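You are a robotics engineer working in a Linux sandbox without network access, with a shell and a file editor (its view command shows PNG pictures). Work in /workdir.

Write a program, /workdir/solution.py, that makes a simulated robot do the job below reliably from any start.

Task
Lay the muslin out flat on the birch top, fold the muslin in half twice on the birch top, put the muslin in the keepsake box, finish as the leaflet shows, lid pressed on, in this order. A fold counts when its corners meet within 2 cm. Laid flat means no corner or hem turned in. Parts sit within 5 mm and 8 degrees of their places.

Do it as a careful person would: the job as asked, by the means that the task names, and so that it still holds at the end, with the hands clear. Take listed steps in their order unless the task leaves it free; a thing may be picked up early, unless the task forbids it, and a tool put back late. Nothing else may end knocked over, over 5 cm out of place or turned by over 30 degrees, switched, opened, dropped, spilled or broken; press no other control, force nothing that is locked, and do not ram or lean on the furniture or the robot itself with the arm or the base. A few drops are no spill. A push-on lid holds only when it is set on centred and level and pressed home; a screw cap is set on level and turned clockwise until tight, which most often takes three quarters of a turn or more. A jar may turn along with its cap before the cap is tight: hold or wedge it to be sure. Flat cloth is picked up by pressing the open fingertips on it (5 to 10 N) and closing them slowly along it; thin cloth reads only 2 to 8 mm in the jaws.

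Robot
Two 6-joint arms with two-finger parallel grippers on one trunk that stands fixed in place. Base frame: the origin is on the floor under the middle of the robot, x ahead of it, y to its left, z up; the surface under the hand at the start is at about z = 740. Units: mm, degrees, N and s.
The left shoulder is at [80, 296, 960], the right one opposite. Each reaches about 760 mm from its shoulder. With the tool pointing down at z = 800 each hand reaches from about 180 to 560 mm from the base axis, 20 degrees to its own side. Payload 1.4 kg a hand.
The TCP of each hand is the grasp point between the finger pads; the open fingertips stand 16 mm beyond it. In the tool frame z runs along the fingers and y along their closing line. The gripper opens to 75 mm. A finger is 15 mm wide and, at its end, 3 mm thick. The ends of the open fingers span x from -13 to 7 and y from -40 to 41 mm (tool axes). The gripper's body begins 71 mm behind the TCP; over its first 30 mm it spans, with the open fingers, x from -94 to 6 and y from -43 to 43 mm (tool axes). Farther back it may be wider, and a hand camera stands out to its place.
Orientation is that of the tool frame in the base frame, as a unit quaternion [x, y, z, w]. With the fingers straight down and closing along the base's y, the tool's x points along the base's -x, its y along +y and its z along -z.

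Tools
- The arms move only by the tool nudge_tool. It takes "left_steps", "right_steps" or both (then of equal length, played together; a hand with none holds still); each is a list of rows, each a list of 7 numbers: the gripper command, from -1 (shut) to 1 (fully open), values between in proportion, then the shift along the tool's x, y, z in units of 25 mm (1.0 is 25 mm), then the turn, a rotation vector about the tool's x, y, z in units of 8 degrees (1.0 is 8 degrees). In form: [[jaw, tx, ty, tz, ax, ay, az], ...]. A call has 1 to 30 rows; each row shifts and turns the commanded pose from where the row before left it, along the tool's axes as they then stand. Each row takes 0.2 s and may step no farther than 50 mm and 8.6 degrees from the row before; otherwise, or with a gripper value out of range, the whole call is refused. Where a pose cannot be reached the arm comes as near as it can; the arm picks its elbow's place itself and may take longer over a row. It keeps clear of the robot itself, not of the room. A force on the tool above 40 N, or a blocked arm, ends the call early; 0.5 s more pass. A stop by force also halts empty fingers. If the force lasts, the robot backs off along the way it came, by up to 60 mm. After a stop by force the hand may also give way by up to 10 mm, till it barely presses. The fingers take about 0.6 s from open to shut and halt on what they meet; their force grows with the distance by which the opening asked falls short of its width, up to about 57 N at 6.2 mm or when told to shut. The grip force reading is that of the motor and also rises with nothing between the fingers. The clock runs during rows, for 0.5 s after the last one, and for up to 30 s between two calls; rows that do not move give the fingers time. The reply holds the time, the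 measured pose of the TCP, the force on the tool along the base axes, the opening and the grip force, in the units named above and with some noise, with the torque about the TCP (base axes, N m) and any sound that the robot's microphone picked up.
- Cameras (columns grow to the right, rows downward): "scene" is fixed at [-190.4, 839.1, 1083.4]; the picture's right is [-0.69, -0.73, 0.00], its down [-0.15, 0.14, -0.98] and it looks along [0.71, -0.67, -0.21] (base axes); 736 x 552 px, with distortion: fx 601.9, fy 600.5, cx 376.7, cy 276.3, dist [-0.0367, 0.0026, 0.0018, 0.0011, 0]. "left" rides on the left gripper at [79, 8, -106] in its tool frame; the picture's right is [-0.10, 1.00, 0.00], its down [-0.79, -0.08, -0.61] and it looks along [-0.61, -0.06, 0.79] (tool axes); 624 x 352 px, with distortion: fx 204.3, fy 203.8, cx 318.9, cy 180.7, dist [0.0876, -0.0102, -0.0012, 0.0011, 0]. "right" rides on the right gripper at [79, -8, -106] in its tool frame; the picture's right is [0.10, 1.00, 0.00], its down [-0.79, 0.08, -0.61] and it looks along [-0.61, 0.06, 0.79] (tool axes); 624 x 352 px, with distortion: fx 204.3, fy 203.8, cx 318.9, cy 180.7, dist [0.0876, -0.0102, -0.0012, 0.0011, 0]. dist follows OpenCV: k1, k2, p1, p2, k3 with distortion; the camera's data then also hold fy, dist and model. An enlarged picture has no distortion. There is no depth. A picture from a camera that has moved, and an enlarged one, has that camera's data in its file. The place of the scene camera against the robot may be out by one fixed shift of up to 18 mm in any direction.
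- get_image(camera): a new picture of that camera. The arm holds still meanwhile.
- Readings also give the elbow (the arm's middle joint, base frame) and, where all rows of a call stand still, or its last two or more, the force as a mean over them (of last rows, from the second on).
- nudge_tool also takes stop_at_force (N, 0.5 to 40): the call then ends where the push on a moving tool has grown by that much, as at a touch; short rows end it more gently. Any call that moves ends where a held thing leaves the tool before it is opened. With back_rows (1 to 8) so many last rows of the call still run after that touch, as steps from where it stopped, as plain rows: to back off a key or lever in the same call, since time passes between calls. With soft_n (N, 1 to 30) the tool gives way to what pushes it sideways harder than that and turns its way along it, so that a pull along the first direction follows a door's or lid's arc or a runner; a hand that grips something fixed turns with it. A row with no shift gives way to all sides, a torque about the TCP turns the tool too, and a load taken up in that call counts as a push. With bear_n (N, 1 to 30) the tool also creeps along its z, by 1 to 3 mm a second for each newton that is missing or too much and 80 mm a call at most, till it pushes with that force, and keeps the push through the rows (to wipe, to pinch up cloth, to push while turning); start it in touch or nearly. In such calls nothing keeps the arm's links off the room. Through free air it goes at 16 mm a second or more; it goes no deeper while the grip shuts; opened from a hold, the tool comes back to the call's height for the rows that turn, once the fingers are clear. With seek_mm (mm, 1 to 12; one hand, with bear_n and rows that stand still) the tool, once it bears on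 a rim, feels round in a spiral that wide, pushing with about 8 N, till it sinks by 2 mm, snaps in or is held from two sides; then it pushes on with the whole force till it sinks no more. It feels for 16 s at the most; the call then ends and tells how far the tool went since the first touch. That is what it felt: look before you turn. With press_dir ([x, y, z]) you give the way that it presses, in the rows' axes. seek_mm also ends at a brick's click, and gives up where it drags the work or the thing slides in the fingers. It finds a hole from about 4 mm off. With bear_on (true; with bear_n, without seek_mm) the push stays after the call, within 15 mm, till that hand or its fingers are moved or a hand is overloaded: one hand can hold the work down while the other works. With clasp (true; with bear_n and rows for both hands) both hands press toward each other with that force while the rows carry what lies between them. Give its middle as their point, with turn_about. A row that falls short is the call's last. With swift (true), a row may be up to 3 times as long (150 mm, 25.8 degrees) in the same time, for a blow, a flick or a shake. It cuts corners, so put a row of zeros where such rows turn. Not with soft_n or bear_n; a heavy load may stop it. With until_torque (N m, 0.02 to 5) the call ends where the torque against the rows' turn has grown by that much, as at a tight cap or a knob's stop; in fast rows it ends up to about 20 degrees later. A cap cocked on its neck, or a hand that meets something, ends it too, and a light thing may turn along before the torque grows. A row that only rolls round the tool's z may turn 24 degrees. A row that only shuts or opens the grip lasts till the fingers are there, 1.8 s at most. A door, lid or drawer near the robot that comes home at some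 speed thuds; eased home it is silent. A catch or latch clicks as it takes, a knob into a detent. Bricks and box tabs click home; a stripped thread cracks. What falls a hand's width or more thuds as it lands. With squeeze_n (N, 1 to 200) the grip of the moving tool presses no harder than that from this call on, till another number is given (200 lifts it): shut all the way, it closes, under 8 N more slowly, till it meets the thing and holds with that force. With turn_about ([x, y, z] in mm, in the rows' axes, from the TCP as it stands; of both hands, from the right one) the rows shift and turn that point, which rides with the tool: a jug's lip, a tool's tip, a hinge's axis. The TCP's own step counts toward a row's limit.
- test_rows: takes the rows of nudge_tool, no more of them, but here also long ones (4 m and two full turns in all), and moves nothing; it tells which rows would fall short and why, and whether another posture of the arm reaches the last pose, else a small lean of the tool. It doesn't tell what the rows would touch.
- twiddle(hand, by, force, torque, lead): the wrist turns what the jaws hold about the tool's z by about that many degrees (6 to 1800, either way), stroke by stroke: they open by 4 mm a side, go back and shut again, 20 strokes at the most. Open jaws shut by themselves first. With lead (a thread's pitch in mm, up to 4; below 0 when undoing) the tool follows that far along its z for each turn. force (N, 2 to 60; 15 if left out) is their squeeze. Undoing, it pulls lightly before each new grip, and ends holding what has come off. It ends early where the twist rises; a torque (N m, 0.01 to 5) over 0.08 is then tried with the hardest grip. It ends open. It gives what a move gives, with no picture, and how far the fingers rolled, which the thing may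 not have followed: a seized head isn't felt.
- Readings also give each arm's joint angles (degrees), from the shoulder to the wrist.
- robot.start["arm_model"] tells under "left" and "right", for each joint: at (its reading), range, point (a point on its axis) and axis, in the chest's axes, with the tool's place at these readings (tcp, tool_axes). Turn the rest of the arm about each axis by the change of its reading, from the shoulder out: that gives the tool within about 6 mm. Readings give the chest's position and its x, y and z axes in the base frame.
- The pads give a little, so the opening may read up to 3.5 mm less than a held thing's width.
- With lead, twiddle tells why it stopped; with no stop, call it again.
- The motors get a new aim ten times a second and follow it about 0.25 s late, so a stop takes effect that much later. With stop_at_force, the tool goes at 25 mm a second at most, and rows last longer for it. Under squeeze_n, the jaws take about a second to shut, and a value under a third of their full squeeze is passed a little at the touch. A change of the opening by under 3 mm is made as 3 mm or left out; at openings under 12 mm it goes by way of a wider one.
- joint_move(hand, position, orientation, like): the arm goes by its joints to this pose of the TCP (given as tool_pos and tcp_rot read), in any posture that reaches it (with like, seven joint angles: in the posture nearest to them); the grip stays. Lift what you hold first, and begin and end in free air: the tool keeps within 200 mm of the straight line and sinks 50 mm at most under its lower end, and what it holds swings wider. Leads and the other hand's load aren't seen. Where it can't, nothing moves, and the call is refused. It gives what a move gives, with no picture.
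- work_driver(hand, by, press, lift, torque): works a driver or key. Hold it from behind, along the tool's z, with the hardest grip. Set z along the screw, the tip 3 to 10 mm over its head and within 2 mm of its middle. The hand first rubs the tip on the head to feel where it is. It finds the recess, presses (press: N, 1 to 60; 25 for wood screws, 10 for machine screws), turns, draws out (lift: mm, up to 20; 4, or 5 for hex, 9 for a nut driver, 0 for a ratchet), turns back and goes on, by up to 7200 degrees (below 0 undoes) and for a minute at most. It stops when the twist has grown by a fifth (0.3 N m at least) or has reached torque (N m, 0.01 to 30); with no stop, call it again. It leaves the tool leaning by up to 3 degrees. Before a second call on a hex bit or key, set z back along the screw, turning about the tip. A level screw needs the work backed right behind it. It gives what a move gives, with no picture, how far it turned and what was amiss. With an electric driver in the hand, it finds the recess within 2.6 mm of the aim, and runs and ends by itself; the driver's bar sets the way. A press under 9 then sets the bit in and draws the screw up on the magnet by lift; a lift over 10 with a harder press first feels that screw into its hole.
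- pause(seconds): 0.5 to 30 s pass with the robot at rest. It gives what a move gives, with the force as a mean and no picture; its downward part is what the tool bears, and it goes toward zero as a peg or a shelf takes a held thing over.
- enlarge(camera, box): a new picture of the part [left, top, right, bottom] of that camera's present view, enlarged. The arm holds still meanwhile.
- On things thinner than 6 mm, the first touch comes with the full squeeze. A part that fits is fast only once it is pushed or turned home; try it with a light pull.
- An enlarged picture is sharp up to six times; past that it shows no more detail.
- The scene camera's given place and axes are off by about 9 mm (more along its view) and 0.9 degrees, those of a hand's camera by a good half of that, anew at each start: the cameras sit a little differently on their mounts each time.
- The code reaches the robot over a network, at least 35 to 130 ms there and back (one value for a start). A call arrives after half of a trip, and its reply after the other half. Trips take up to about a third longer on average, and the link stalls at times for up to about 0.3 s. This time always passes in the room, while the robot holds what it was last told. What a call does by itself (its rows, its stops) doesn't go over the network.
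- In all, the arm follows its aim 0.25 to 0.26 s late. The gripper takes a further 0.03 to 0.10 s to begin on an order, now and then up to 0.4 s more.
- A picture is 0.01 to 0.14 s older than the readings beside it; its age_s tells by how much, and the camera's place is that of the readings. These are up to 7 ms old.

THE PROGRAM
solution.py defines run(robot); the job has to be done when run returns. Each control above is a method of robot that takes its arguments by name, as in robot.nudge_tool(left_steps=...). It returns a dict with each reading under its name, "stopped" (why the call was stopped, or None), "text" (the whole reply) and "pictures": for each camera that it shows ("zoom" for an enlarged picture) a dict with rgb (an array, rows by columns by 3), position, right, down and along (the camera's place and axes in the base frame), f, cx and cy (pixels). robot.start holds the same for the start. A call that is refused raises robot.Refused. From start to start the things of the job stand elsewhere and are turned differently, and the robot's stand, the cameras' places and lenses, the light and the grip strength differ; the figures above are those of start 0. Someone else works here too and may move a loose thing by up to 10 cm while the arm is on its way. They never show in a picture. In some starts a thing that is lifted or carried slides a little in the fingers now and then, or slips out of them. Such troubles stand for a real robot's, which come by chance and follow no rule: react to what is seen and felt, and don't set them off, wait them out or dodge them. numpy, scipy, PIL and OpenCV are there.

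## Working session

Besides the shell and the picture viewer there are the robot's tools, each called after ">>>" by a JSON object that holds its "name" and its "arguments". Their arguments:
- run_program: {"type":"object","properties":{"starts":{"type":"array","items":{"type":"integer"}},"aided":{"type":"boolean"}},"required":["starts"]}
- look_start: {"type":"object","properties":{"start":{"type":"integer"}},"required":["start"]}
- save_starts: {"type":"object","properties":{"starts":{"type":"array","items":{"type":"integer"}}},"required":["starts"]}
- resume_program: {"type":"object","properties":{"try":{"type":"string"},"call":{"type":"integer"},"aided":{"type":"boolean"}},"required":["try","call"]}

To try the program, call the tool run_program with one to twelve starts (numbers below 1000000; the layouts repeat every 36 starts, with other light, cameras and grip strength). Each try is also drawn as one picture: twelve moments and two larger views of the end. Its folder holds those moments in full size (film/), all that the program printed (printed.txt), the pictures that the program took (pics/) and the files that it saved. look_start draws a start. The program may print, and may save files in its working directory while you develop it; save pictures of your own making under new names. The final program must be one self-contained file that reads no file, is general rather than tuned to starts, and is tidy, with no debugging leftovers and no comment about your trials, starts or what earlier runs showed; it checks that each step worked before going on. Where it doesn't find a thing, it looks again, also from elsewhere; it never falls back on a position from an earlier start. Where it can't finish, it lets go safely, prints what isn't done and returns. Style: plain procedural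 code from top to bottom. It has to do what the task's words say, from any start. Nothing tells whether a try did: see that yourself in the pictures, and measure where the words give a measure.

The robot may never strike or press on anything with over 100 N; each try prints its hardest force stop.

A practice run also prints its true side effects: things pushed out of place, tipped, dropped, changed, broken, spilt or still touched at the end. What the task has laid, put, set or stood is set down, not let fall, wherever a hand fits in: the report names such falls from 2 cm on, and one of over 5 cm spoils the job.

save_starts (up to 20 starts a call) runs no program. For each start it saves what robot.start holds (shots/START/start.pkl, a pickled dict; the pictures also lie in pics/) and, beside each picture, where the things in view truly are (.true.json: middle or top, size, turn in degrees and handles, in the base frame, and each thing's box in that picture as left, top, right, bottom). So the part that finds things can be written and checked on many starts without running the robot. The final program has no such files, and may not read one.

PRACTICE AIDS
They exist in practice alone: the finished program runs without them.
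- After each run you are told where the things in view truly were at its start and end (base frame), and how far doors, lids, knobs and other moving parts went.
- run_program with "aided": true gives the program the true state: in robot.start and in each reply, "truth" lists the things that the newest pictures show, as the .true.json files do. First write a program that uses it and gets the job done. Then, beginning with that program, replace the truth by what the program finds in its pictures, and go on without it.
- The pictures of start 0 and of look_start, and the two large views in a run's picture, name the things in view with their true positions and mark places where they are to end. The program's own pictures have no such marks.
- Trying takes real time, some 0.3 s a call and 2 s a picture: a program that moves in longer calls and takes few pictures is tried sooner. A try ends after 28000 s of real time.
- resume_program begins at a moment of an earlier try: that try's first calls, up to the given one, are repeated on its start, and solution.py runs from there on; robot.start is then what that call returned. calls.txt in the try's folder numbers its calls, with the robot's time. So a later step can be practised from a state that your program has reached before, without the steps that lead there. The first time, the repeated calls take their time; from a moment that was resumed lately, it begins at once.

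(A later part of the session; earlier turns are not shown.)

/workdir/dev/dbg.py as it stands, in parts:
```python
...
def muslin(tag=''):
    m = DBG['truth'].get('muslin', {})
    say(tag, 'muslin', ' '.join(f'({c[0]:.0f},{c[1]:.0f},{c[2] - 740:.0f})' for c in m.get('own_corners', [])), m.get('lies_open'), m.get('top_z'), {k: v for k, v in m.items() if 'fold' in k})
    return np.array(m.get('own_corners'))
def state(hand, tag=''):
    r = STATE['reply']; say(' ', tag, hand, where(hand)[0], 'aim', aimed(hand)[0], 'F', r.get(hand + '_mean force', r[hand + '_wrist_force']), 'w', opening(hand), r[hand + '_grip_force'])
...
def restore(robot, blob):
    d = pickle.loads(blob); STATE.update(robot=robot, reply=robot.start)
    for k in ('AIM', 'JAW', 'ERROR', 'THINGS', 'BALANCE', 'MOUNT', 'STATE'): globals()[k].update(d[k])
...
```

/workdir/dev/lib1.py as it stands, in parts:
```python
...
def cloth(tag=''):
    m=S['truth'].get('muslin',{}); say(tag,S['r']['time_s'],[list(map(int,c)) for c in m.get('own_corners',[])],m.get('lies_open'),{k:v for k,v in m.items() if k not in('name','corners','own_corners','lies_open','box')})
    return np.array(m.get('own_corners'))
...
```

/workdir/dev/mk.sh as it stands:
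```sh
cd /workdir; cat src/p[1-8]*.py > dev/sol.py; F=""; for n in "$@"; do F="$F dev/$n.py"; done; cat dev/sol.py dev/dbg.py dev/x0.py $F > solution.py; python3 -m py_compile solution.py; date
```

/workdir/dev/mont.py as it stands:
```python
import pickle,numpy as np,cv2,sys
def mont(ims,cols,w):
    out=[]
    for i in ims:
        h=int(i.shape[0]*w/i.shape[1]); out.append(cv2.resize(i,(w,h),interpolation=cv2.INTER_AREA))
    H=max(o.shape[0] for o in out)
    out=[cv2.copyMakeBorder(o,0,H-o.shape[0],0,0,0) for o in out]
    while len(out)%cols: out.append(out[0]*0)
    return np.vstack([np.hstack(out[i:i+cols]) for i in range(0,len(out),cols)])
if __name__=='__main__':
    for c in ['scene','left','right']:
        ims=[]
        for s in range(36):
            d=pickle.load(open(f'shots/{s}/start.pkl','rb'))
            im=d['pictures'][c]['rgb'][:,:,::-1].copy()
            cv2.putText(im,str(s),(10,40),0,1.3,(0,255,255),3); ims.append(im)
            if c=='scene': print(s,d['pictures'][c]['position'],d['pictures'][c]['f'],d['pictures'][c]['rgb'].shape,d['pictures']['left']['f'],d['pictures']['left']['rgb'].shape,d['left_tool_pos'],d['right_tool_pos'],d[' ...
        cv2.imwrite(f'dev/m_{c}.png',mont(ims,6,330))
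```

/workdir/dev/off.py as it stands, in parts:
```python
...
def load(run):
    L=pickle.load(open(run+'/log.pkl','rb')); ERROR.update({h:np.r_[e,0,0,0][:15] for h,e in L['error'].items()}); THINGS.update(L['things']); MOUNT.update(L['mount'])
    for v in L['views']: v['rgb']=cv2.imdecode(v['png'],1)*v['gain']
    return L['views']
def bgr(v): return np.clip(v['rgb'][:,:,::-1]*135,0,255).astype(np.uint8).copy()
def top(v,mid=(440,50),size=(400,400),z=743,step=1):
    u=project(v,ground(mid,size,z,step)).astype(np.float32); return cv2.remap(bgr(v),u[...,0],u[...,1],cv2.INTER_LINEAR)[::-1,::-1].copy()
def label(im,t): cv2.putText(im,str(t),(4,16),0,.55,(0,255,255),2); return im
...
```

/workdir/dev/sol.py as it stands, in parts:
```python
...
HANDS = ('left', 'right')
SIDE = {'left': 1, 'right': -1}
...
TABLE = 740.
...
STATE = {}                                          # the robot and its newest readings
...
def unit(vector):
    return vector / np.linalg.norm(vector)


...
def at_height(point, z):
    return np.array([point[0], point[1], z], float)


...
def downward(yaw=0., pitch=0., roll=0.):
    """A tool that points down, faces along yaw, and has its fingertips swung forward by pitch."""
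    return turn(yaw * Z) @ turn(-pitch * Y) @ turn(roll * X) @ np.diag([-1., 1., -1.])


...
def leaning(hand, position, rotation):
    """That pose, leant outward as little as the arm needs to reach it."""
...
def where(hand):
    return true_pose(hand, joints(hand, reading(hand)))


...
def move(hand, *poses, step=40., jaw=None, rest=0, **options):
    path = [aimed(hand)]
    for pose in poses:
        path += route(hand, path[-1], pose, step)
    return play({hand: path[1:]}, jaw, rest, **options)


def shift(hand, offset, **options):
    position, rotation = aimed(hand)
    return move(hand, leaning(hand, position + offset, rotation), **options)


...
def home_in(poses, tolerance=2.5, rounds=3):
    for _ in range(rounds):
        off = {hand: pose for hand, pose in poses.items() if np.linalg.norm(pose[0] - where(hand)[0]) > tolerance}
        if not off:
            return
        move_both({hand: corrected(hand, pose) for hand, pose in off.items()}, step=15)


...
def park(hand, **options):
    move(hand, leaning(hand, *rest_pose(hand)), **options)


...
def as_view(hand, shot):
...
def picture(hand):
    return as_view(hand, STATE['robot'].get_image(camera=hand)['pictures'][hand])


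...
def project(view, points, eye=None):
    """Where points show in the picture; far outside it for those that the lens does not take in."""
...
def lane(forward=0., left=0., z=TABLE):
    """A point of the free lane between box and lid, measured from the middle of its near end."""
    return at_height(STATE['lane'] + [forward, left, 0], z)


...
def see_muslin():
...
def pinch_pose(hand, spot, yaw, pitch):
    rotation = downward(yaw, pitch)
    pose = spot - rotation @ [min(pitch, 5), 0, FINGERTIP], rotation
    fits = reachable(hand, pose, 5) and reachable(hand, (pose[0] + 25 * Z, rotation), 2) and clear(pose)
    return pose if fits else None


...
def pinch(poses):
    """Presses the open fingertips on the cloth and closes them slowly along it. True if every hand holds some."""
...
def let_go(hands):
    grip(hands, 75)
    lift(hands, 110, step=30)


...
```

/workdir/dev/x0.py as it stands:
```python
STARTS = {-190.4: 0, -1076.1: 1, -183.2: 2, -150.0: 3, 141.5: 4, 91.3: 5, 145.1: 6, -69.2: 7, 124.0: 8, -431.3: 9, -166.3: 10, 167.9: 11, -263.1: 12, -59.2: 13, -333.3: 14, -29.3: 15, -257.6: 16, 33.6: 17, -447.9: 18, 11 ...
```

```bash
cd /workdir; grep -h '!!\|ERR\|REFUSED' runs/017_start*/out.txt | cut -d']' -f2- | cut -c1-210 | sed "s/'_run_code', //;s/'_run_module_as_main', //" | sort | uniq -c | sort -rn | head -40; cd dev; cat > t15.py <<'E'
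from off import *
ims=[]
for s,ks in ((1,[4,5,6,7]),(15,[4,5,6,7]),(26,[4,5,9,10])):
    r=f'../runs/017_start{s}'; V=load(r); O=[v for v in V if 'see_muslin' in v['tag']]
    for k in ks:
        v=O[2*k]; im=bgr(v); ims.append(label(cv2.resize(im[0:250,130:440],None,fx=1.1,fy=1.1,interpolation=cv2.INTER_CUBIC),f'{s} {k} {v["truth"]["muslin"]["lies_open"]}'))
cv2.imwrite('a.png',mont(ims,4,345))
E
OMP_NUM_THREADS=1 python3 t15.py
```

```text
      6    !! nudge_tool ["right hand out of reach, approached as far as the arm can: row 1 (row 1: the arm can't take that pose from this posture; short by 0.0 mm and 3.0 degrees)"] ['shake_out', 'lay', 'sweep', 'swee
      4    !! nudge_tool ["right hand out of reach, approached as far as the arm can: row 1 (row 1: the arm can't take that pose from this posture; short by 0.0 mm and 4.0 degrees)"] ['shake_out', 'lay', 'sweep', 'swee
      1  ERR the left hand cannot reach [482. 131. 870.]
      1  ERR the left hand cannot reach [226. 237. 759.]
      1  ERR the left hand cannot reach [226. 218. 760.]
      1  ERR the left hand cannot reach [225. 228. 759.]
      1  ERR the left hand cannot reach [225. 227. 760.]
      1  ERR the left hand cannot reach [225. 224. 760.]
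      1  ERR the left hand cannot reach [225. 221. 760.]
      1  ERR the left hand cannot reach [225. 220. 760.]
      1  ERR the left hand cannot reach [224. 224. 760.]
      1  ERR the left hand cannot reach [223. 211. 762.]
      1  ERR the left hand cannot reach [218. 210. 765.]
      1  ERR the left hand cannot reach [208. 199. 760.]
      1  ERR the left hand cannot reach [205. 192. 761.]
      1  ERR the left hand cannot reach [199. 211. 761.]
      1    !! nudge_tool ['the left forearm leant on something, up to 5 N'] ['shake_out', 'lay', 'home_in', 'move_both'] ('left', array([-45. ,  30. , 122.3,  21.5,   5.2,  34.4]), array([ 44.1,  28.8,   0
      1    !! nudge_tool ['stopped in row 1 (right hand): the force on the tool passed its limit at 46 N (the readings are from after the stop); the commanded pose is now the measured one'] ['prepare', 'li
      1    !! nudge_tool ['stopped in row 1 (left hand): the held thing left the tool; the commanded pose is now the measured one'] ['shake_out', 'pinch', 'shut_slowly', 'grip'] ('left', array([-44.4,  25.
      1    !! nudge_tool ['left hand out of reach, approached as far as the arm can: row 2 (row 2: the arm would meet the other arm; short by 8.0 mm and 0.0 degrees)'] ['shake_out', 'hang', 'hang', 'move_b
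      1    !! nudge_tool ["left hand out of reach, approached as far as the arm can: row 1 (row 1: the arm can't take that pose from this posture; short by 0.0 mm and 4.0 degrees)"] ['_run_code',
      1    !! nudge_tool ["left hand out of reach, approached as far as the arm can: row 1 (row 1: the arm can't take that pose from this posture; short by 0.0 mm and 3.0 degrees)"] ['shake_out', 'lay', 'sweep', 'sweep
```

View /workdir/dev/a.png

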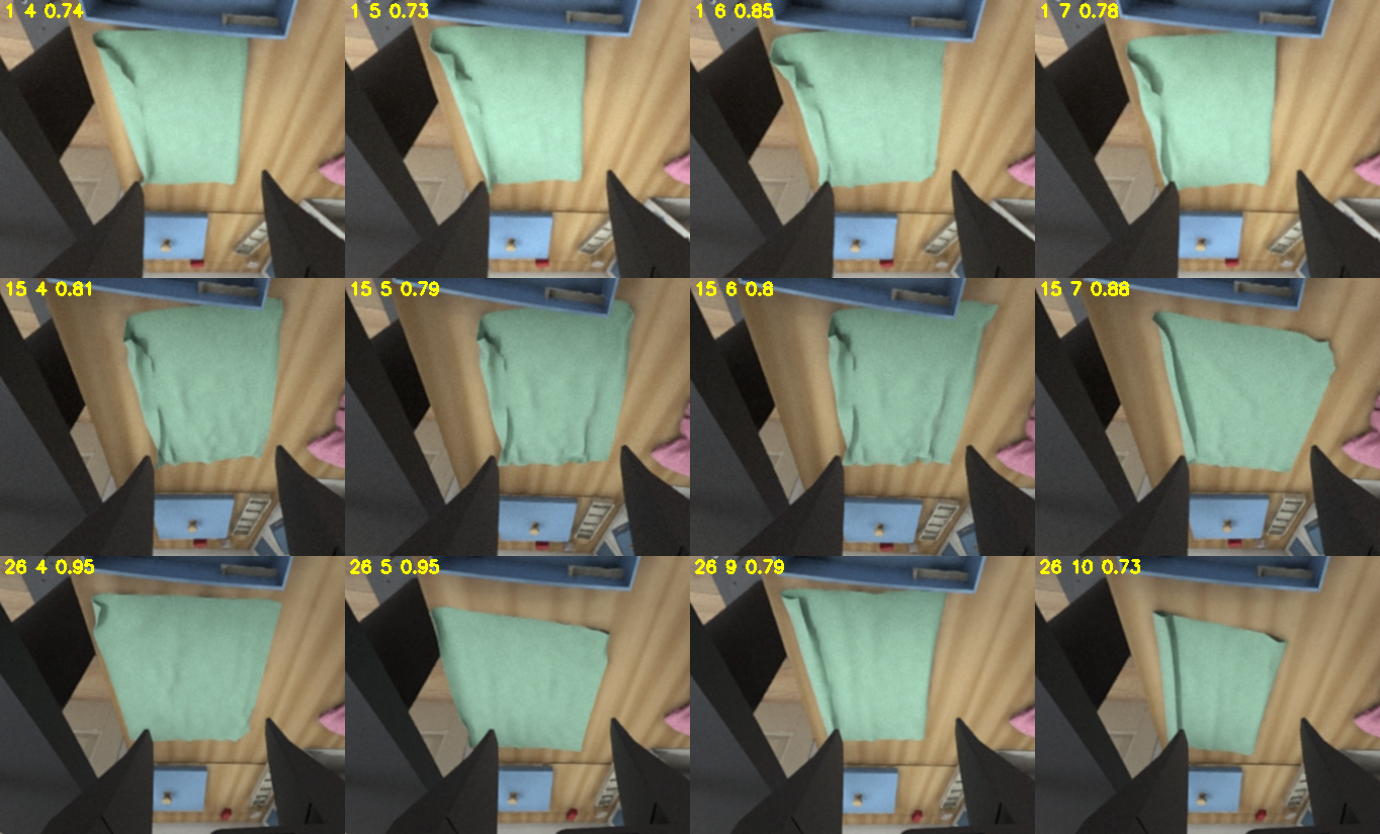

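```bash
cd /workdir/dev; cat > st1.py <<'E'
import re,sys,glob,numpy as np
np.set_printoptions(precision=0,suppress=True,linewidth=200)
def C(l): return np.array(re.findall(r'\((-?\d+),(-?\d+),(-?\d+)\)',l),float)
rows=[]
for f in sorted(glob.glob(f'../runs/{int(sys.argv[1]):03d}_start*/out.txt')):
    s=f.split('start')[-1].split('/')[0]; cur={}
    for l in open(f):
        if 'look' in l and 'muslin' in l and '!!' not in l:
            c=C(l); op=float(l.split(') ')[-1].split()[0])
            if 'hang' in cur and 'laid' in cur:
                h=cur['hang']; o=np.argsort(-h[:,2]); t,b=o[:2],o[2:]
                if h[b,2].max()<75 and h[t,2].min()>235:
                    t=t[np.argsort(-h[t,1])]; b=b[np.argsort(-h[b,1])]; flip=cur['pre'][t,0].mean()>cur['pre'][b,0].mean()
                    rows.append((cur['v'],s,'flip' if flip else 'nat ',f"pre {cur['op']:.2f} span {cur['span']} hangtop {h[t,2]} bot {h[b,2]} dy {(h[b,1]-h[t,1])} laid far {cur['laid'][b,0]} z {cur['laid'][b,2]} near {cur['laid'][t,0]} drag {(c-cur['laid'])[b,0]} near {c[t,0]} z {c[t,2]} -> {op}"))
            cur={'pre':c,'op':op}
        elif 'variant' in l: cur['v']=l.split('variant')[-1].split('profile')[-1].strip()
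        elif 'hang muslin' in l: cur['hang']=C(l)
        elif 'laid muslin' in l: cur['laid']=C(l)
        elif '  span' in l: cur['span']=l.split('span')[1].split()[0]
for r in sorted(rows): print(*[x.replace('.]',']').replace('. ',' ') for x in r])
E
python3 st1.py 17
```

```text
0 0 nat  pre 0.67 span 207 hangtop [295 300] bot [29 60] dy [ -6 -34] laid far [536 537] z [1 1] near [293 291] drag [-1  0] near [271 271] z [14 14] -> 0.87
0 1 flip pre 0.64 span 174 hangtop [255 278] bot [31 37] dy [ 16 -51] laid far [528 515] z [1 1] near [292 295] drag [-30 -32] near [255 272] z [29 15] -> 0.86
0 12 flip pre 0.95 span 219 hangtop [283 271] bot [36 35] dy [-10 -37] laid far [532 506] z [1 8] near [292 301] drag [-34 -30] near [232 235] z [ 1 30] -> 0.93
0 15 flip pre 0.36 span 253 hangtop [271 286] bot [32 71] dy [-30 -17] laid far [489 486] z [1 5] near [272 282] drag [ 0 -1] near [258 261] z [ 1 31] -> 0.9
0 15 flip pre 0.80 span 238 hangtop [266 285] bot [38 31] dy [-24 -26] laid far [509 510] z [1 2] near [286 279] drag [-1 -1] near [259 279] z [17 23] -> 0.88
0 15 flip pre 0.90 span 238 hangtop [267 281] bot [72 34] dy [46 28] laid far [460 510] z [13  4] near [278 279] drag [-2  0] near [275 280] z [ 4 17] -> 0.81
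0 15 nat  pre 0.74 span 241 hangtop [292 283] bot [61 47] dy [-26 -14] laid far [484 491] z [1 3] near [276 277] drag [-3  4] near [239 279] z [15  1] -> 0.87
0 22 flip pre 0.51 span 223 hangtop [293 298] bot [68 54] dy [8 3] laid far [487 493] z [16  1] near [291 294] drag [-57 -32] near [249 278] z [ 5 11] -> 0.79
0 24 flip pre 0.79 span 250 hangtop [277 250] bot [52 60] dy [-44 -30] laid far [496 498] z [1 6] near [293 316] drag [-31 -25] near [262 288] z [11  5] -> 0.83
0 24 nat  pre 0.83 span 244 hangtop [276 254] bot [69 60] dy [-28 -24] laid far [487 488] z [0 1] near [291 312] drag [-26 -16] near [266 273] z [7 6] -> 0.84
0 26 flip pre 0.36 span 188 hangtop [294 266] bot [48 58] dy [-28 -37] laid far [519 484] z [0 7] near [292 301] drag [-37 -22] near [255 258] z [30  9] -> 0.85
0 26 flip pre 0.44 span 245 hangtop [270 262] bot [52 21] dy [-6  8] laid far [519 533] z [1 1] near [290 294] drag [-37 -24] near [242 265] z [13 15] -> 0.95
0 26 flip pre 0.73 span 242 hangtop [273 273] bot [46 58] dy [8 0] laid far [486 477] z [1 1] near [292 288] drag [-15 -18] near [267 258] z [4 2] -> 0.81
0 26 flip pre 0.85 span 232 hangtop [268 282] bot [21 34] dy [11  6] laid far [535 504] z [1 4] near [291 287] drag [-32 -16] near [257 241] z [13  1] -> 0.95
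0 31 flip pre 0.74 span 245 hangtop [272 283] bot [34 22] dy [17 20] laid far [527 548] z [3 1] near [290 291] drag [-28 -33] near [246 250] z [13  1] -> 0.96
0 5 flip pre 0.73 span 210 hangtop [271 258] bot [27 38] dy [-19 -49] laid far [536 496] z [1 1] near [292 306] drag [-35 -26] near [249 283] z [12  1] -> 0.87
0 5 flip pre 0.84 span 233 hangtop [283 271] bot [49 23] dy [32 38] laid far [509 529] z [2 1] near [293 286] drag [-32 -37] near [225 248] z [12  1] -> 0.94
0 5 nat  pre 0.21 span 164 hangtop [288 294] bot [67 61] dy [49 25] laid far [490 476] z [2 1] near [281 277] drag [-40 -23] near [213 245] z [2 1] -> 0.73
0 8 flip pre 0.22 span 119 hangtop [269 240] bot [71 40] dy [ -6 -48] laid far [494 501] z [1 1] near [301 331] drag [-27 -33] near [246 247] z [ 1 30] -> 0.64
0 8 flip pre 0.81 span 240 hangtop [267 267] bot [32 28] dy [-17   0] laid far [510 510] z [1 1] near [297 300] drag [-15 -28] near [248 256] z [13 16] -> 0.91
0 8 flip pre 0.89 span 239 hangtop [255 265] bot [39 60] dy [-13  35] laid far [494 495] z [1 1] near [290 293] drag [-28 -15] near [262 252] z [5 3] -> 0.81
0 8 nat  pre 0.64 span 234 hangtop [285 308] bot [52 59] dy [-11   8] laid far [503 503] z [1 1] near [300 292] drag [-13  -5] near [227 233] z [6 1] -> 0.93
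1 0 flip pre 0.85 span 239 hangtop [272 278] bot [31 46] dy [-2 -7] laid far [493 528] z [4 1] near [291 291] drag [-37 -29] near [260 271] z [3 5] -> 0.87
1 0 flip pre 0.87 span 241 hangtop [277 280] bot [29 34] dy [-19  -2] laid far [514 517] z [8 1] near [289 295] drag [-38 -32] near [273 268] z [9 2] -> 0.85
1 1 flip pre 0.80 span 233 hangtop [269 274] bot [44 35] dy [34 37] laid far [439 464] z [1 1] near [293 291] drag [-18  -7] near [275 268] z [ 3 14] -> 0.74
1 1 nat  pre 0.94 span 249 hangtop [287 277] bot [43 71] dy [14 16] laid far [469 475] z [6 1] near [296 290] drag [-26 -25] near [256 237] z [14  1] -> 0.84
1 12 flip pre 0.47 span 214 hangtop [287 250] bot [25 49] dy [-12  13] laid far [505 479] z [ 3 16] near [293 309] drag [0 0] near [244 290] z [ 1 31] -> 0.77
1 12 flip pre 0.77 span 227 hangtop [272 298] bot [25 46] dy [-16  -7] laid far [527 482] z [11  5] near [301 291] drag [-34  11] near [242 234] z [15  1] -> 0.95
1 12 flip pre 0.77 span 243 hangtop [280 303] bot [67 64] dy [-49 -30] laid far [474 419] z [9 1] near [291 294] drag [-25  -6] near [242 239] z [1 7] -> 0.78
1 15 nat  pre 0.78 span 241 hangtop [293 276] bot [61 47] dy [-22 -14] laid far [476 461] z [1 1] near [274 276] drag [0 1] near [242 282] z [13  1] -> 0.74
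1 15 nat  pre 0.83 span 227 hangtop [292 302] bot [56 38] dy [-15  -9] laid far [484 432] z [1 2] near [273 267] drag [0 2] near [242 280] z [11  1] -> 0.78
1 24 flip pre 0.51 span 181 hangtop [261 272] bot [36 42] dy [23 22] laid far [461 481] z [2 1] near [311 293] drag [ 17 -28] near [282 256] z [14 22] -> 0.79
1 24 flip pre 0.84 span 229 hangtop [270 267] bot [69 27] dy [61 43] laid far [455 452] z [1 1] near [303 302] drag [-37 -16] near [265 249] z [ 1 14] -> 0.74
1 26 flip pre 0.79 span 262 hangtop [254 258] bot [63 52] dy [-17  -6] laid far [465 461] z [3 1] near [294 285] drag [ -8 -27] near [281 253] z [2 3] -> 0.73
1 26 flip pre 0.95 span 214 hangtop [267 278] bot [44 36] dy [-25 -20] laid far [516 511] z [1 9] near [295 295] drag [-27 -28] near [232 230] z [13 21] -> 0.95
1 26 flip pre 0.95 span 241 hangtop [267 266] bot [45 38] dy [15 20] laid far [484 465] z [1 1] near [291 291] drag [-34  -4] near [257 278] z [3 3] -> 0.79
1 29 flip pre 0.60 span 189 hangtop [270 239] bot [31 42] dy [-11 -37] laid far [498 464] z [ 0 16] near [290 280] drag [-46 -44] near [272 226] z [6 5] -> 0.74
1 29 flip pre 0.74 span 224 hangtop [274 280] bot [45 26] dy [17 34] laid far [466 476] z [1 8] near [288 285] drag [ 10 -20] near [230 236] z [18  7] -> 0.92
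1 31 flip pre 0.23 span 215 hangtop [268 281] bot [70 35] dy [-10 -10] laid far [458 506] z [1 1] near [301 295] drag [ -3 -40] near [244 212] z [  1 -17] -> 0.84
1 31 flip pre 0.90 span 237 hangtop [262 271] bot [34 47] dy [-18 -19] laid far [480 461] z [1 7] near [300 300] drag [-46 -40] near [252 258] z [5 1] -> 0.74
1 5 flip pre 0.70 span 233 hangtop [269 281] bot [41 48] dy [-4 28] laid far [498 461] z [1 1] near [301 294] drag [-30 -11] near [269 258] z [1 9] -> 0.83
1 5 flip pre 0.87 span 233 hangtop [276 274] bot [32 19] dy [18 32] laid far [495 523] z [1 1] near [302 295] drag [  9 -23] near [257 249] z [16  1] -> 0.93
1 5 flip pre 0.93 span 210 hangtop [273 282] bot [34 30] dy [ -9 -24] laid far [518 506] z [1 4] near [303 306] drag [-27 -36] near [277 276] z [7 3] -> 0.84
1 8 flip pre 0.74 span 241 hangtop [267 279] bot [44 36] dy [-16 -10] laid far [466 460] z [9 1] near [296 298] drag [-4 -1] near [249 237] z [13 14] -> 0.89
1 8 flip pre 0.93 span 242 hangtop [275 269] bot [27 21] dy [0 5] laid far [524 499] z [1 2] near [290 296] drag [-33   1] near [225 246] z [13 14] -> 0.94
```

```bash
cd /workdir; python3 - <<'E'
import re,glob
for f in sorted(glob.glob('runs/017_start*/out.txt')):
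    L=open(f).read().split('\n'); s=f.split('start')[-1].split('/')[0]
    for i,l in enumerate(L):
        if '  shut ' in l and 'dt' in l:
            blk=[x for x in L[i:i+4] if 'lifted' in x or 'span' in x or x is l]
            g=[float(b) for x in blk for a,b in re.findall(r'\(([\d.]+), ([\d.]+)\)',x)]; w=[float(a) for x in blk for a,b in re.findall(r'\(([\d.]+), ([\d.]+)\)',x)]
            if min(w)<.9 or min(g)<30: print(s,L[i-1].split('down')[-1].replace('np.float64','').replace("'",''),'|',' '.join(x.split(']',1)[1].strip() for x in blk), re.findall(r'\), (-?\d+), (\d+)\)',L[i-2]))
E
python3 - <<'E'
import cv2,glob,sys
sys.path.insert(0,'/workdir/dev')
from off import *
ims=[]
for s,ks in ((26,[4,5,6,8]),(31,[3,7,8]),(8,[3,4]),(12,[4,5,6])):
    r=f'/workdir/runs/017_start{s}'; V=load(r); O=[v for v in V if 'see_muslin' in v['tag']]
    for k in ks:
        v=O[2*k+1]; C=np.array(v['truth']['muslin']['own_corners']); ims.append(label(top(v,C[:,:2].mean(0),(340,340),742),f'{s} {k} {v["truth"]["muslin"]["lies_open"]} {(C[:,2]-740).astype(int)}'))
cv2.imwrite('/workdir/dev/a.png',mont(ims,4,345))
E
```

```text
0  [(left, (756.4), 20.6), (right, (758.8), 13.1)] | shut 1 dt 1.8 [(2.5, 46.5), (0.3, 57.0)] [('-67', '8'), ('93', '8')]
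1  [(left, (755.4), 7.6), (right, (753.5), 4.2)] | shut 0 dt 6.8 [(1.8, 55.3), (1.8, 0.4)] [('-84', '8'), ('76', '8')]
1  [(left, (756.5), 26.5), (right, (755.3), 10.3)] | shut 0 dt 6.6 [(4.2, 17.9), (3.0, 7.9)] lifted [(2.1, 6.5), (1.8, 54.8)] span 252 [(2.1, 6.8), (1.8, 55.7)] [('-73', '8'), ('87', '8')]
1  [(left, (755.7), 8.3), (right, (754.1), 2.6)] | shut 0 dt 2.4 [(0.0, 37.8), (1.8, 54.8)] [('-79', '8'), ('81', '14')]
1  [(left, (757.0), 27.6), (right, (755.8), 8.7)] | shut 1 dt 5.6 [(4.5, 17.4), (2.1, 54.7)] lifted [(2.7, 7.1), (2.1, 54.5)] span 242 [(2.7, 6.7), (2.1, 54.8)] [('-73', '8'), ('87', '8')]
1  [(left, (756.3), 27.3), (right, (756.2), 10.0)] | shut 2 dt 5.6 [(7.5, 6.4), (1.8, 55.2)] lifted [(2.1, 42.6), (1.8, 55.1)] span 249 [(2.1, 42.3), (1.8, 55.4)] [('-81', '8'), ('79', '8')]
15  [(left, (756.1), 8.9), (right, (754.9), 5.2)] | shut 0 dt 6.9 [(1.7, 51.7), (0.0, 40.0)] [('-57', '26'), ('103', '32')]
15  [(left, (755.6), 8.2), (right, (757.4), 7.4)] | shut 1 dt 5.6 [(2.3, 15.4), (2.6, 33.2)] lifted [(2.3, 15.1), (2.6, 33.1)] span 275 [(2.3, 14.9), (2.3, 32.3)] [('-84', '8'), ('36', '38')]
15  [(left, (754.1), 8.9), (right, (755.5), 6.1)] | shut 1 dt 1.0 [(2.0, 51.9), (0.0, 39.3)] [('-69', '8'), ('91', '20')]
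15  [(left, (754.3), 8.3), (right, (755.9), 6.6)] | shut 2 dt 1.0 [(1.7, 52.3), (0.0, 49.4)] [('-70', '8'), ('90', '20')]
22  [(left, (757.7), 11.1), (right, (753.8), 4.0)] | shut 1 dt 5.6 [(3.0, 8.0), (2.4, 50.4)] lifted [(1.9, 50.6), (2.4, 50.2)] span 210 [(1.9, 49.6), (2.4, 49.7)] [('-61', '8'), ('99', '14')]
22  [(left, (757.1), 20.4), (right, (754.6), 6.3)] | shut 2 dt 5.6 [(5.6, 5.5), (2.4, 50.1)] lifted [(2.2, 49.4), (2.4, 50.5)] span 257 [(2.2, 50.0), (2.3, 49.9)] [('-88', '8'), ('72', '8')]
22  [(right, (754.0), 6.6)] | shut 1 dt 5.6 [(2.8, 12.1)] []
22  [(left, (757.8), 7.8), (right, (754.0), 4.8)] | shut 2 dt 5.6 [(2.8, 20.6), (2.1, 49.6)] lifted [(2.5, 20.1), (2.1, 49.6)] span 293 [(2.5, 19.0), (2.1, 50.0)] [('-126', '8'), ('34', '8')]
22  [(left, (758.6), 12.1), (right, (754.0), 9.4)] | shut 0 dt 6.8 [(5.0, 7.2), (7.2, 23.9)] lifted [(2.5, 50.5), (7.2, 23.8)] span 221 [(2.4, 50.7), (2.0, 49.6)] [('-115', '20'), ('45', '8')]
24  [(left, (758.6), 5.9), (right, (754.6), 5.9)] | shut 2 dt 1.1 [(0.0, 40.3), (1.7, 52.9)] [('-95', '26'), ('65', '26')]
24  [(left, (758.0), 4.0), (right, (753.6), 9.5)] | shut 0 dt 6.7 [(6.3, 14.7), (1.7, 52.6)] lifted [(6.3, 14.4), (1.7, 52.8)] span 237 [(2.0, 53.1), (1.7, 53.2)] [('-92', '26'), ('28', '14')]
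24  [(left, (756.2), 7.0), (right, (755.3), 11.4)] | shut 2 dt 5.6 [(2.9, 20.3), (2.1, 53.2)] lifted [(2.8, 19.2), (2.1, 53.2)] span 273 [(2.8, 19.0), (2.1, 52.7)] [('-115', '8'), ('45', '14')]
24 [138 t185]   !! nudge_tool [stopped in row 1 (left hand): the held thing left the tool; the commanded pose is now the measured one] [_run_code, shake_out, pinch, shut_slowly, grip] (left, array([-44.4,  25.9, 136.1,  12.9,   3.5,  27.6]), array([ 44.2,  22.3,   0. , 135.2,  16.7,  87.7, -27.9])) (right, array([ 46.5,  26.2, 132.6,  11.2,  -4. , -38.4]), array([ 46.6,  23.6,   0. , 131.5,  13.9,  86.6, -38.2])) | shut 0 dt 1.4 [(30.9, 0.0), (29.7, 0.1)] lifted [(2.7, 10.1), (1.7, 52.5)] span 275 [(2.7, 10.1), (1.7, 52.3)] []
24  [(left, (756.1), 5.8), (right, (753.4), 6.9)] | shut 2 dt 5.6 [(1.8, 53.0), (2.8, 7.1)] lifted [(1.8, 53.3), (1.8, 53.0)] span 250 [(1.8, 53.3), (1.8, 52.9)] [('-86', '8'), ('74', '8')]
24  [(left, (756.6), 13.8), (right, (755.3), 18.5)] | shut 0 dt 11.6 [(2.0, 53.1), (4.9, 5.6)] lifted [(2.0, 52.9), (2.0, 52.7)] span 244 [(2.0, 53.0), (2.0, 52.9)] [('-81', '8'), ('79', '8')]
24  [(left, (756.9), 15.5), (right, (755.2), 15.6)] | shut 0 dt 6.8 [(4.6, 6.6), (2.8, 8.7)] lifted [(1.7, 53.0), (2.7, 8.5)] span 263 [(1.7, 53.4), (2.7, 8.4)] [('-78', '8'), ('82', '8')]
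29  [(left, (756.5), 13.8), (right, (754.9), 5.1)] | shut 0 dt 6.7 [(2.4, 10.4), (2.4, 9.8)] lifted [(2.3, 9.4), (2.3, 10.4)] span 256 [(2.3, 8.7), (2.2, 9.8)] [('-39', '8'), ('121', '8')]
29  [(left, (756.6), 16.7), (right, (755.7), 3.4)] | shut 1 dt 1.4 [(1.7, 51.6), (0.0, 39.3)] [('-8', '8'), ('112', '26')]
29  [(left, (756.5), 19.4), (right, (755.9), 9.7)] | shut 2 dt 1.6 [(7.9, 38.0), (0.0, 40.3)] [('-70', '8'), ('90', '8')]
29  [(left, (757.1), 6.9), (right, (756.1), 13.0)] | shut 0 dt 6.6 [(1.8, 52.5), (3.0, 8.5)] lifted [(1.8, 52.4), (2.5, 5.4)] span 189 [(1.8, 51.4), (2.6, 5.9)] [('-108', '14'), ('52', '20')]
29  [(left, (756.0), 14.8), (right, (755.1), 3.4)] | shut 0 dt 6.8 [(3.2, 7.2), (3.0, 51.7)] lifted [(2.2, 52.2), (3.0, 51.4)] span 228 [(2.2, 52.1), (2.9, 52.2)] [('18', '8'), ('98', '44')]
29  [(left, (755.9), 20.1), (right, (757.9), 8.9)] | shut 1 dt 5.6 [(2.8, 25.0), (1.2, 51.5)] lifted [(2.8, 24.7), (1.2, 51.5)] span 218 [(2.8, 24.3), (1.1, 51.9)] [('-69', '14'), ('91', '20')]
31  [(left, (756.9), 6.6), (right, (755.1), 5.8)] | shut 2 dt 5.6 [(2.2, 10.3), (1.6, 57.3)] lifted [(2.2, 10.4), (1.6, 57.3)] span 215 [(2.2, 10.7), (1.6, 57.3)] [('-71', '20'), ('89', '38')]
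31  [(left, (756.2), 6.3), (right, (755.3), 6.5)] | shut 0 dt 2.4 [(0.0, 39.9), (1.6, 56.5)] [('-78', '8'), ('82', '8')]
31  [(left, (755.9), 7.9), (right, (754.9), 4.8)] | shut 1 dt 1.8 [(0.0, 43.6), (1.6, 57.1)] [('-82', '8'), ('78', '8')]
31  [(left, (755.5), 6.3), (right, (754.8), 5.2)] | shut 2 dt 5.6 [(0.0, 1.7), (1.9, 57.5)] [('-86', '8'), ('74', '8')]
31  [(left, (756.0), 6.6), (right, (755.0), 4.0)] | shut 0 dt 11.2 [(0.0, 1.5), (1.9, 57.4)] [('-82', '8'), ('78', '8')]
31  [(left, (756.5), 9.7), (right, (756.3), 8.5)] | shut 1 dt 5.6 [(1.9, 47.2), (0.0, 1.6)] [('-79', '8'), ('81', '8')]
5  [(left, (756.6), 7.5), (right, (755.7), 6.5)] | shut 0 dt 11.4 [(1.8, 50.1), (2.4, 6.2)] lifted [(1.8, 49.6), (2.4, 5.8)] span 210 [(1.8, 49.8), (2.4, 5.8)] [('-74', '8'), ('86', '14')]
5  [(left, (755.7), 9.5), (right, (756.8), 5.2)] | shut 2 dt 5.6 [(2.1, 50.2), (2.4, 21.1)] lifted [(2.1, 50.1), (2.4, 21.0)] span 254 [(2.1, 49.9), (2.4, 21.3)] [('-38', '8'), ('122', '8')]
5  [(left, (756.8), 5.1), (right, (755.6), 11.5)] | shut 0 dt 11.6 [(2.4, 5.3), (5.1, 7.8)] lifted [(2.4, 6.2), (1.8, 50.4)] span 233 [(2.4, 5.6), (1.8, 50.0)] [('-107', '8'), ('53', '8')]
5  [(left, (756.8), 16.5), (right, (756.9), 15.5)] | shut 2 dt 5.6 [(2.7, 10.7), (3.0, 6.2)] lifted [(2.7, 10.2), (2.7, 4.8)] span 236 [(2.7, 11.1), (2.7, 5.0)] [('-89', '8'), ('71', '8')]
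8  [(left, (757.1), 14.9), (right, (756.4), 8.2)] | shut 0 dt 7.0 [(1.8, 54.0), (3.4, 13.4)] lifted [(1.8, 54.4), (3.4, 12.8)] span 266 [(1.8, 53.9), (3.2, 11.5)] [('-79', '8'), ('81', '8')]
```

View /workdir/dev/a.png

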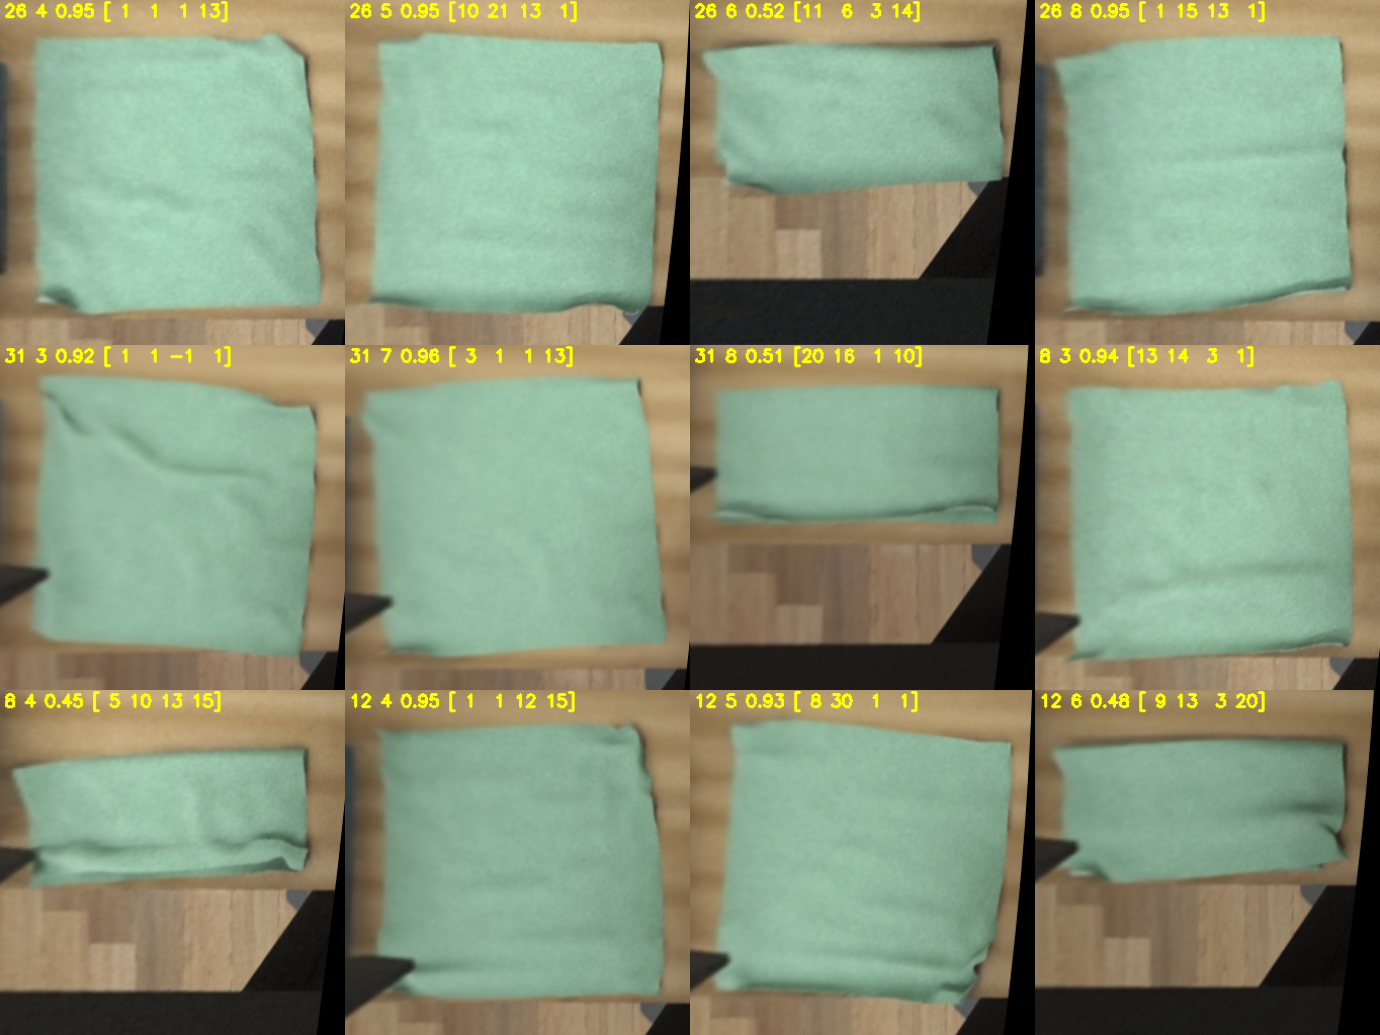

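```bash
cd /workdir
cat > dev/res.py <<'E'
import pickle,sys
b=pickle.load(open(f'/workdir/runs/{sys.argv[1]}/log.pkl','rb'))['marks']
if len(sys.argv)<3: print({k:pickle.loads(v)['call'] for k,v in b.items()})
else:
    b=b[sys.argv[2]]; open('/workdir/dev/x9.py','w').write(f'BLOB = {b!r}\nDBG["calls"] = {pickle.loads(b)["call"]}\n'); print('call',pickle.loads(b)['call'])
E
python3 dev/res.py 017_start31; python3 dev/res.py 017_start31 flat7; grep "look 7" -A1 runs/017_start31/out.txt | cut -c1-300
cat > dev/e12.py <<'E'
def zoom_at(hand, p, half=40):
    v = picture(hand); u = project(v, np.array(p, float)); b = np.clip([u[0] - half, u[1] - half * .56, u[0] + half, u[1] + half * .56], 0, [623, 351, 623, 351])
    as_view(hand, STATE['robot'].enlarge(camera=hand, box=[int(x) for x in b])['pictures']['zoom'])
def inspect(tag, k):
    c = muslin(tag)[k]; h = 'left' if c[1] > lane()[1] else 'right'
    move(h, leaning(h, c + [0, 10 * SIDE[h], 95], downward(-80 * SIDE[h], 25)), jaw=75, rest=2); zoom_at(h, c, 70); muslin('   seen')
def tip_pose(h, p, z, yaw): return next(filter(None, (pinch_pose(h, at_height(p, TABLE + z), yaw, k) for k in (0, 8, 16, 24, 32))))
def stroke(h, a, b, z, yaw):
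    move(h, tip_pose(h, a, 40, yaw), jaw=0); move(h, tip_pose(h, a, 8, yaw), step=20); home_in({h: tip_pose(h, a, 8, yaw)}, 1.5)
    shift(h, (z - 8) * Z, step=5); state(h, 'down')
    if b is not None:
        shift(h, at_height(b - a, 0), step=8); state(h, 'stroked'); muslin('stroked'); shift(h, 50 * Z)
def main(robot):
    restore(robot, BLOB); see_muslin(); C = muslin('start'); mid = C.mean(0)
    for k in range(4): inspect('corner %d' % k, k)
    STATE['reply'] = robot.pause(seconds=30); see_muslin(); C = muslin('after 30 s')
    k = int(np.argmax(C[:, 2])); out = unit(at_height(C[k] - mid, 0)); h = 'left' if C[k, 1] > mid[1] else 'right'; o = HANDS[h == 'left']
    stroke(o, mid - 70 * out, None, -8, -80 * SIDE[o])
    stroke(h, C[k] - 30 * out, C[k] + 25 * out, 1, -80 * SIDE[h]); inspect('dogear stroked', k); shift(o, 60 * Z); see_muslin(); C = muslin('look')
    # tuck: far left corner
    k = int(np.argmax(C[:, 0] + C[:, 1])); a = C[k] + [0, -14, 0]
    stroke('left', a, a - 30 * X, -8, -80); inspect('tuck stroked', k); see_muslin(); C = muslin('look')
    # natural pinch and release on the far right corner
    k = int(np.argmax(C[:, 0] - C[:, 1])); STATE['shut'] = 2; park('left')
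    p = tip_pose('right', C[k] + [-7, 15, 0], 0, 80); pinch({'right': p}); muslin('pinched'); zoom_at('right', where('right')[0], 50)
    shift('right', 40 * Z); STATE['reply'] = robot.pause(seconds=10); shift('right', -48 * Z, step=15); muslin('down'); let_go(['right']); inspect('released', k)
    STATE['reply'] = robot.pause(seconds=20); inspect('later', k); see_muslin(); muslin('end')
E
bash dev/mk.sh x1 c2 x9 e12
```

```text
{'flat7': 173}
call 173
[173 t232] look 7 muslin (499,244,3) (515,-25,1) (250,-50,1) (246,217,13) 0.96 754.0 {}
[173 t232]    area 0.99 size [274.4 279.6] gaps [19.3  3.8  7.2 14.2] tips [([252.0, -47.0], np.float64(1.5)), ([513.0, -21.0], np.float64(0.4)), ([498.0, 244.0], np.float64(0.7)), ([245.0, 219.0], np.float64(1.7))]
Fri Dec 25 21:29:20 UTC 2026
```

>>> {"name": "resume_program", "arguments": {"try": "017_start31", "call": 173, "aided": true}}

```text
start 31: the program ran to its end; ended at 289 s after 29 calls; force stops 0; side effects: muslin is still touched; picture: runs/018_start31/film.png
truly, at the start (base frame, mm): muslin middle [441.0, 32.0, 762.0], its own corners [[361.0, 60.0, 741.0], [390.0, -15.0, 741.0], [501.0, -31.0, 741.0], [474.0, 121.0, 741.0]], 23% lying open; birch top top [536.0, -5.0, 740.0], turned -90.0 degrees; keepsake box inside top [375.0, 315.0, 744.0], turned -90.0 degrees; little tray middle [562.0, -208.0, 756.0], turned -82.0 degrees; tooth tin middle [590.0, -371.0, 758.0], turned -149.0 degrees; toy brick middle [471.0, -403.0, 752.0], turned 97.0 degrees; keepsake lid middle [390.0, -238.0, 769.0], turned -82.0 degrees; keepsake box middle [375.0, 315.0, 775.0], turned -90.0 degrees; lid board middle [441.0, -256.0, 743.0], turned -82.0 degrees
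truly, at the end (base frame, mm): muslin middle [377.0, 98.0, 741.0], its own corners [[499.0, 244.0, 743.0], [514.0, -25.0, 741.0], [250.0, -50.0, 741.0], [246.0, 217.0, 753.0]], 96% lying open; birch top top [536.0, -5.0, 740.0], turned -90.0 degrees; keepsake box inside top [374.0, 370.0, 744.0], turned -91.0 degrees; little tray middle [562.0, -208.0, 756.0], turned -82.0 degrees; tooth tin middle [590.0, -371.0, 758.0], turned -149.0 degrees; toy brick middle [471.0, -403.0, 752.0], turned 97.0 degrees; keepsake lid middle [312.0, -241.0, 769.0], turned -90.0 degrees; keepsake box middle [374.0, 370.0, 775.0], turned -91.0 degrees; lid board middle [441.0, -256.0, 743.0], turned -82.0 degrees; pink baby t-shirt middle [741.0, 88.0, 770.0], its own corners (two of the hem, then the upper outer ends) [[681.0, 52.0, 742.0], [722.0, 73.0, 741.0], [817.0, 38.0, 744.0], [698.0, 179.0, 741.0]], the middle of its top edge [816.0, 132.0, 749.0], 24% lying open; leaflet middle [741.0, -236.0, 873.0], turned -90.0 degrees
EXC RuntimeError: the left hand cannot reach [230. 232. 757.]
```

```bash
cd /workdir; cut -c1-160 runs/018_start31/out.txt | head -16; cat > dev/vz.py <<'E'
from off import *
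V=load(f'../runs/{sys.argv[1]}'); pat=sys.argv[2]; N=int(sys.argv[3]) if len(sys.argv)>3 else 3
S=[v for v in V if (pat=='zoom' and v['png'] is not None and v['rgb'].shape[0]!=352) or pat in v['tag']]
if len(sys.argv)>4: S=S[slice(*[int(x) if x else None for x in sys.argv[4].split(':')])]
cv2.imwrite('a.png',mont([label(bgr(v),f"{v['call']} {v['hand']}") for v in S],N,1380//N))
E
cd dev; python3 vz.py 018_start31 zoom 2
```

```text
[176 t233] start muslin (499,244,3) (515,-25,1) (250,-50,1) (246,217,13) 0.96 754.0 {}
[176 t233] corner 0 muslin (499,244,3) (515,-25,1) (250,-50,1) (246,217,13) 0.96 754.0 {}
[179 t236]    seen muslin (499,244,3) (515,-25,1) (250,-50,1) (246,217,13) 0.96 754.0 {}
[179 t236] corner 1 muslin (499,244,3) (515,-25,1) (250,-50,1) (246,217,13) 0.96 754.0 {}
[182 t238]    seen muslin (499,244,3) (515,-25,1) (250,-50,1) (246,217,13) 0.96 754.0 {}
[182 t238] corner 2 muslin (499,244,3) (515,-25,1) (250,-50,1) (246,217,13) 0.96 754.0 {}
[185 t241]    seen muslin (499,244,3) (515,-25,1) (250,-50,1) (246,217,13) 0.96 754.0 {}
[185 t241] corner 3 muslin (499,244,3) (515,-25,1) (250,-50,1) (246,217,13) 0.96 754.0 {}
[188 t243]    seen muslin (499,244,3) (515,-25,1) (250,-50,1) (246,217,13) 0.96 754.0 {}
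[192 t276] after 30 s muslin (499,244,3) (515,-25,1) (250,-50,1) (246,217,13) 0.96 754.0 {}
[197 t283]   down right [428.2  50.8 756.2] aim [422.6  48.5 737.3] F [-4.4, -6.0, 5.5] w 0.0 43.5
[202 t288]   down left [267.4 196.5 759.5] aim [270.3 195.1 756.8] F [-1.1, 3.1, 1.4] w 0.0 44.5
[202 t288] Traceback (most recent call last):
  File "solution.py", line 856, in run
    try: main(Proxy(robot))
         ~~~~^^^^^^^^^^^^^^
```

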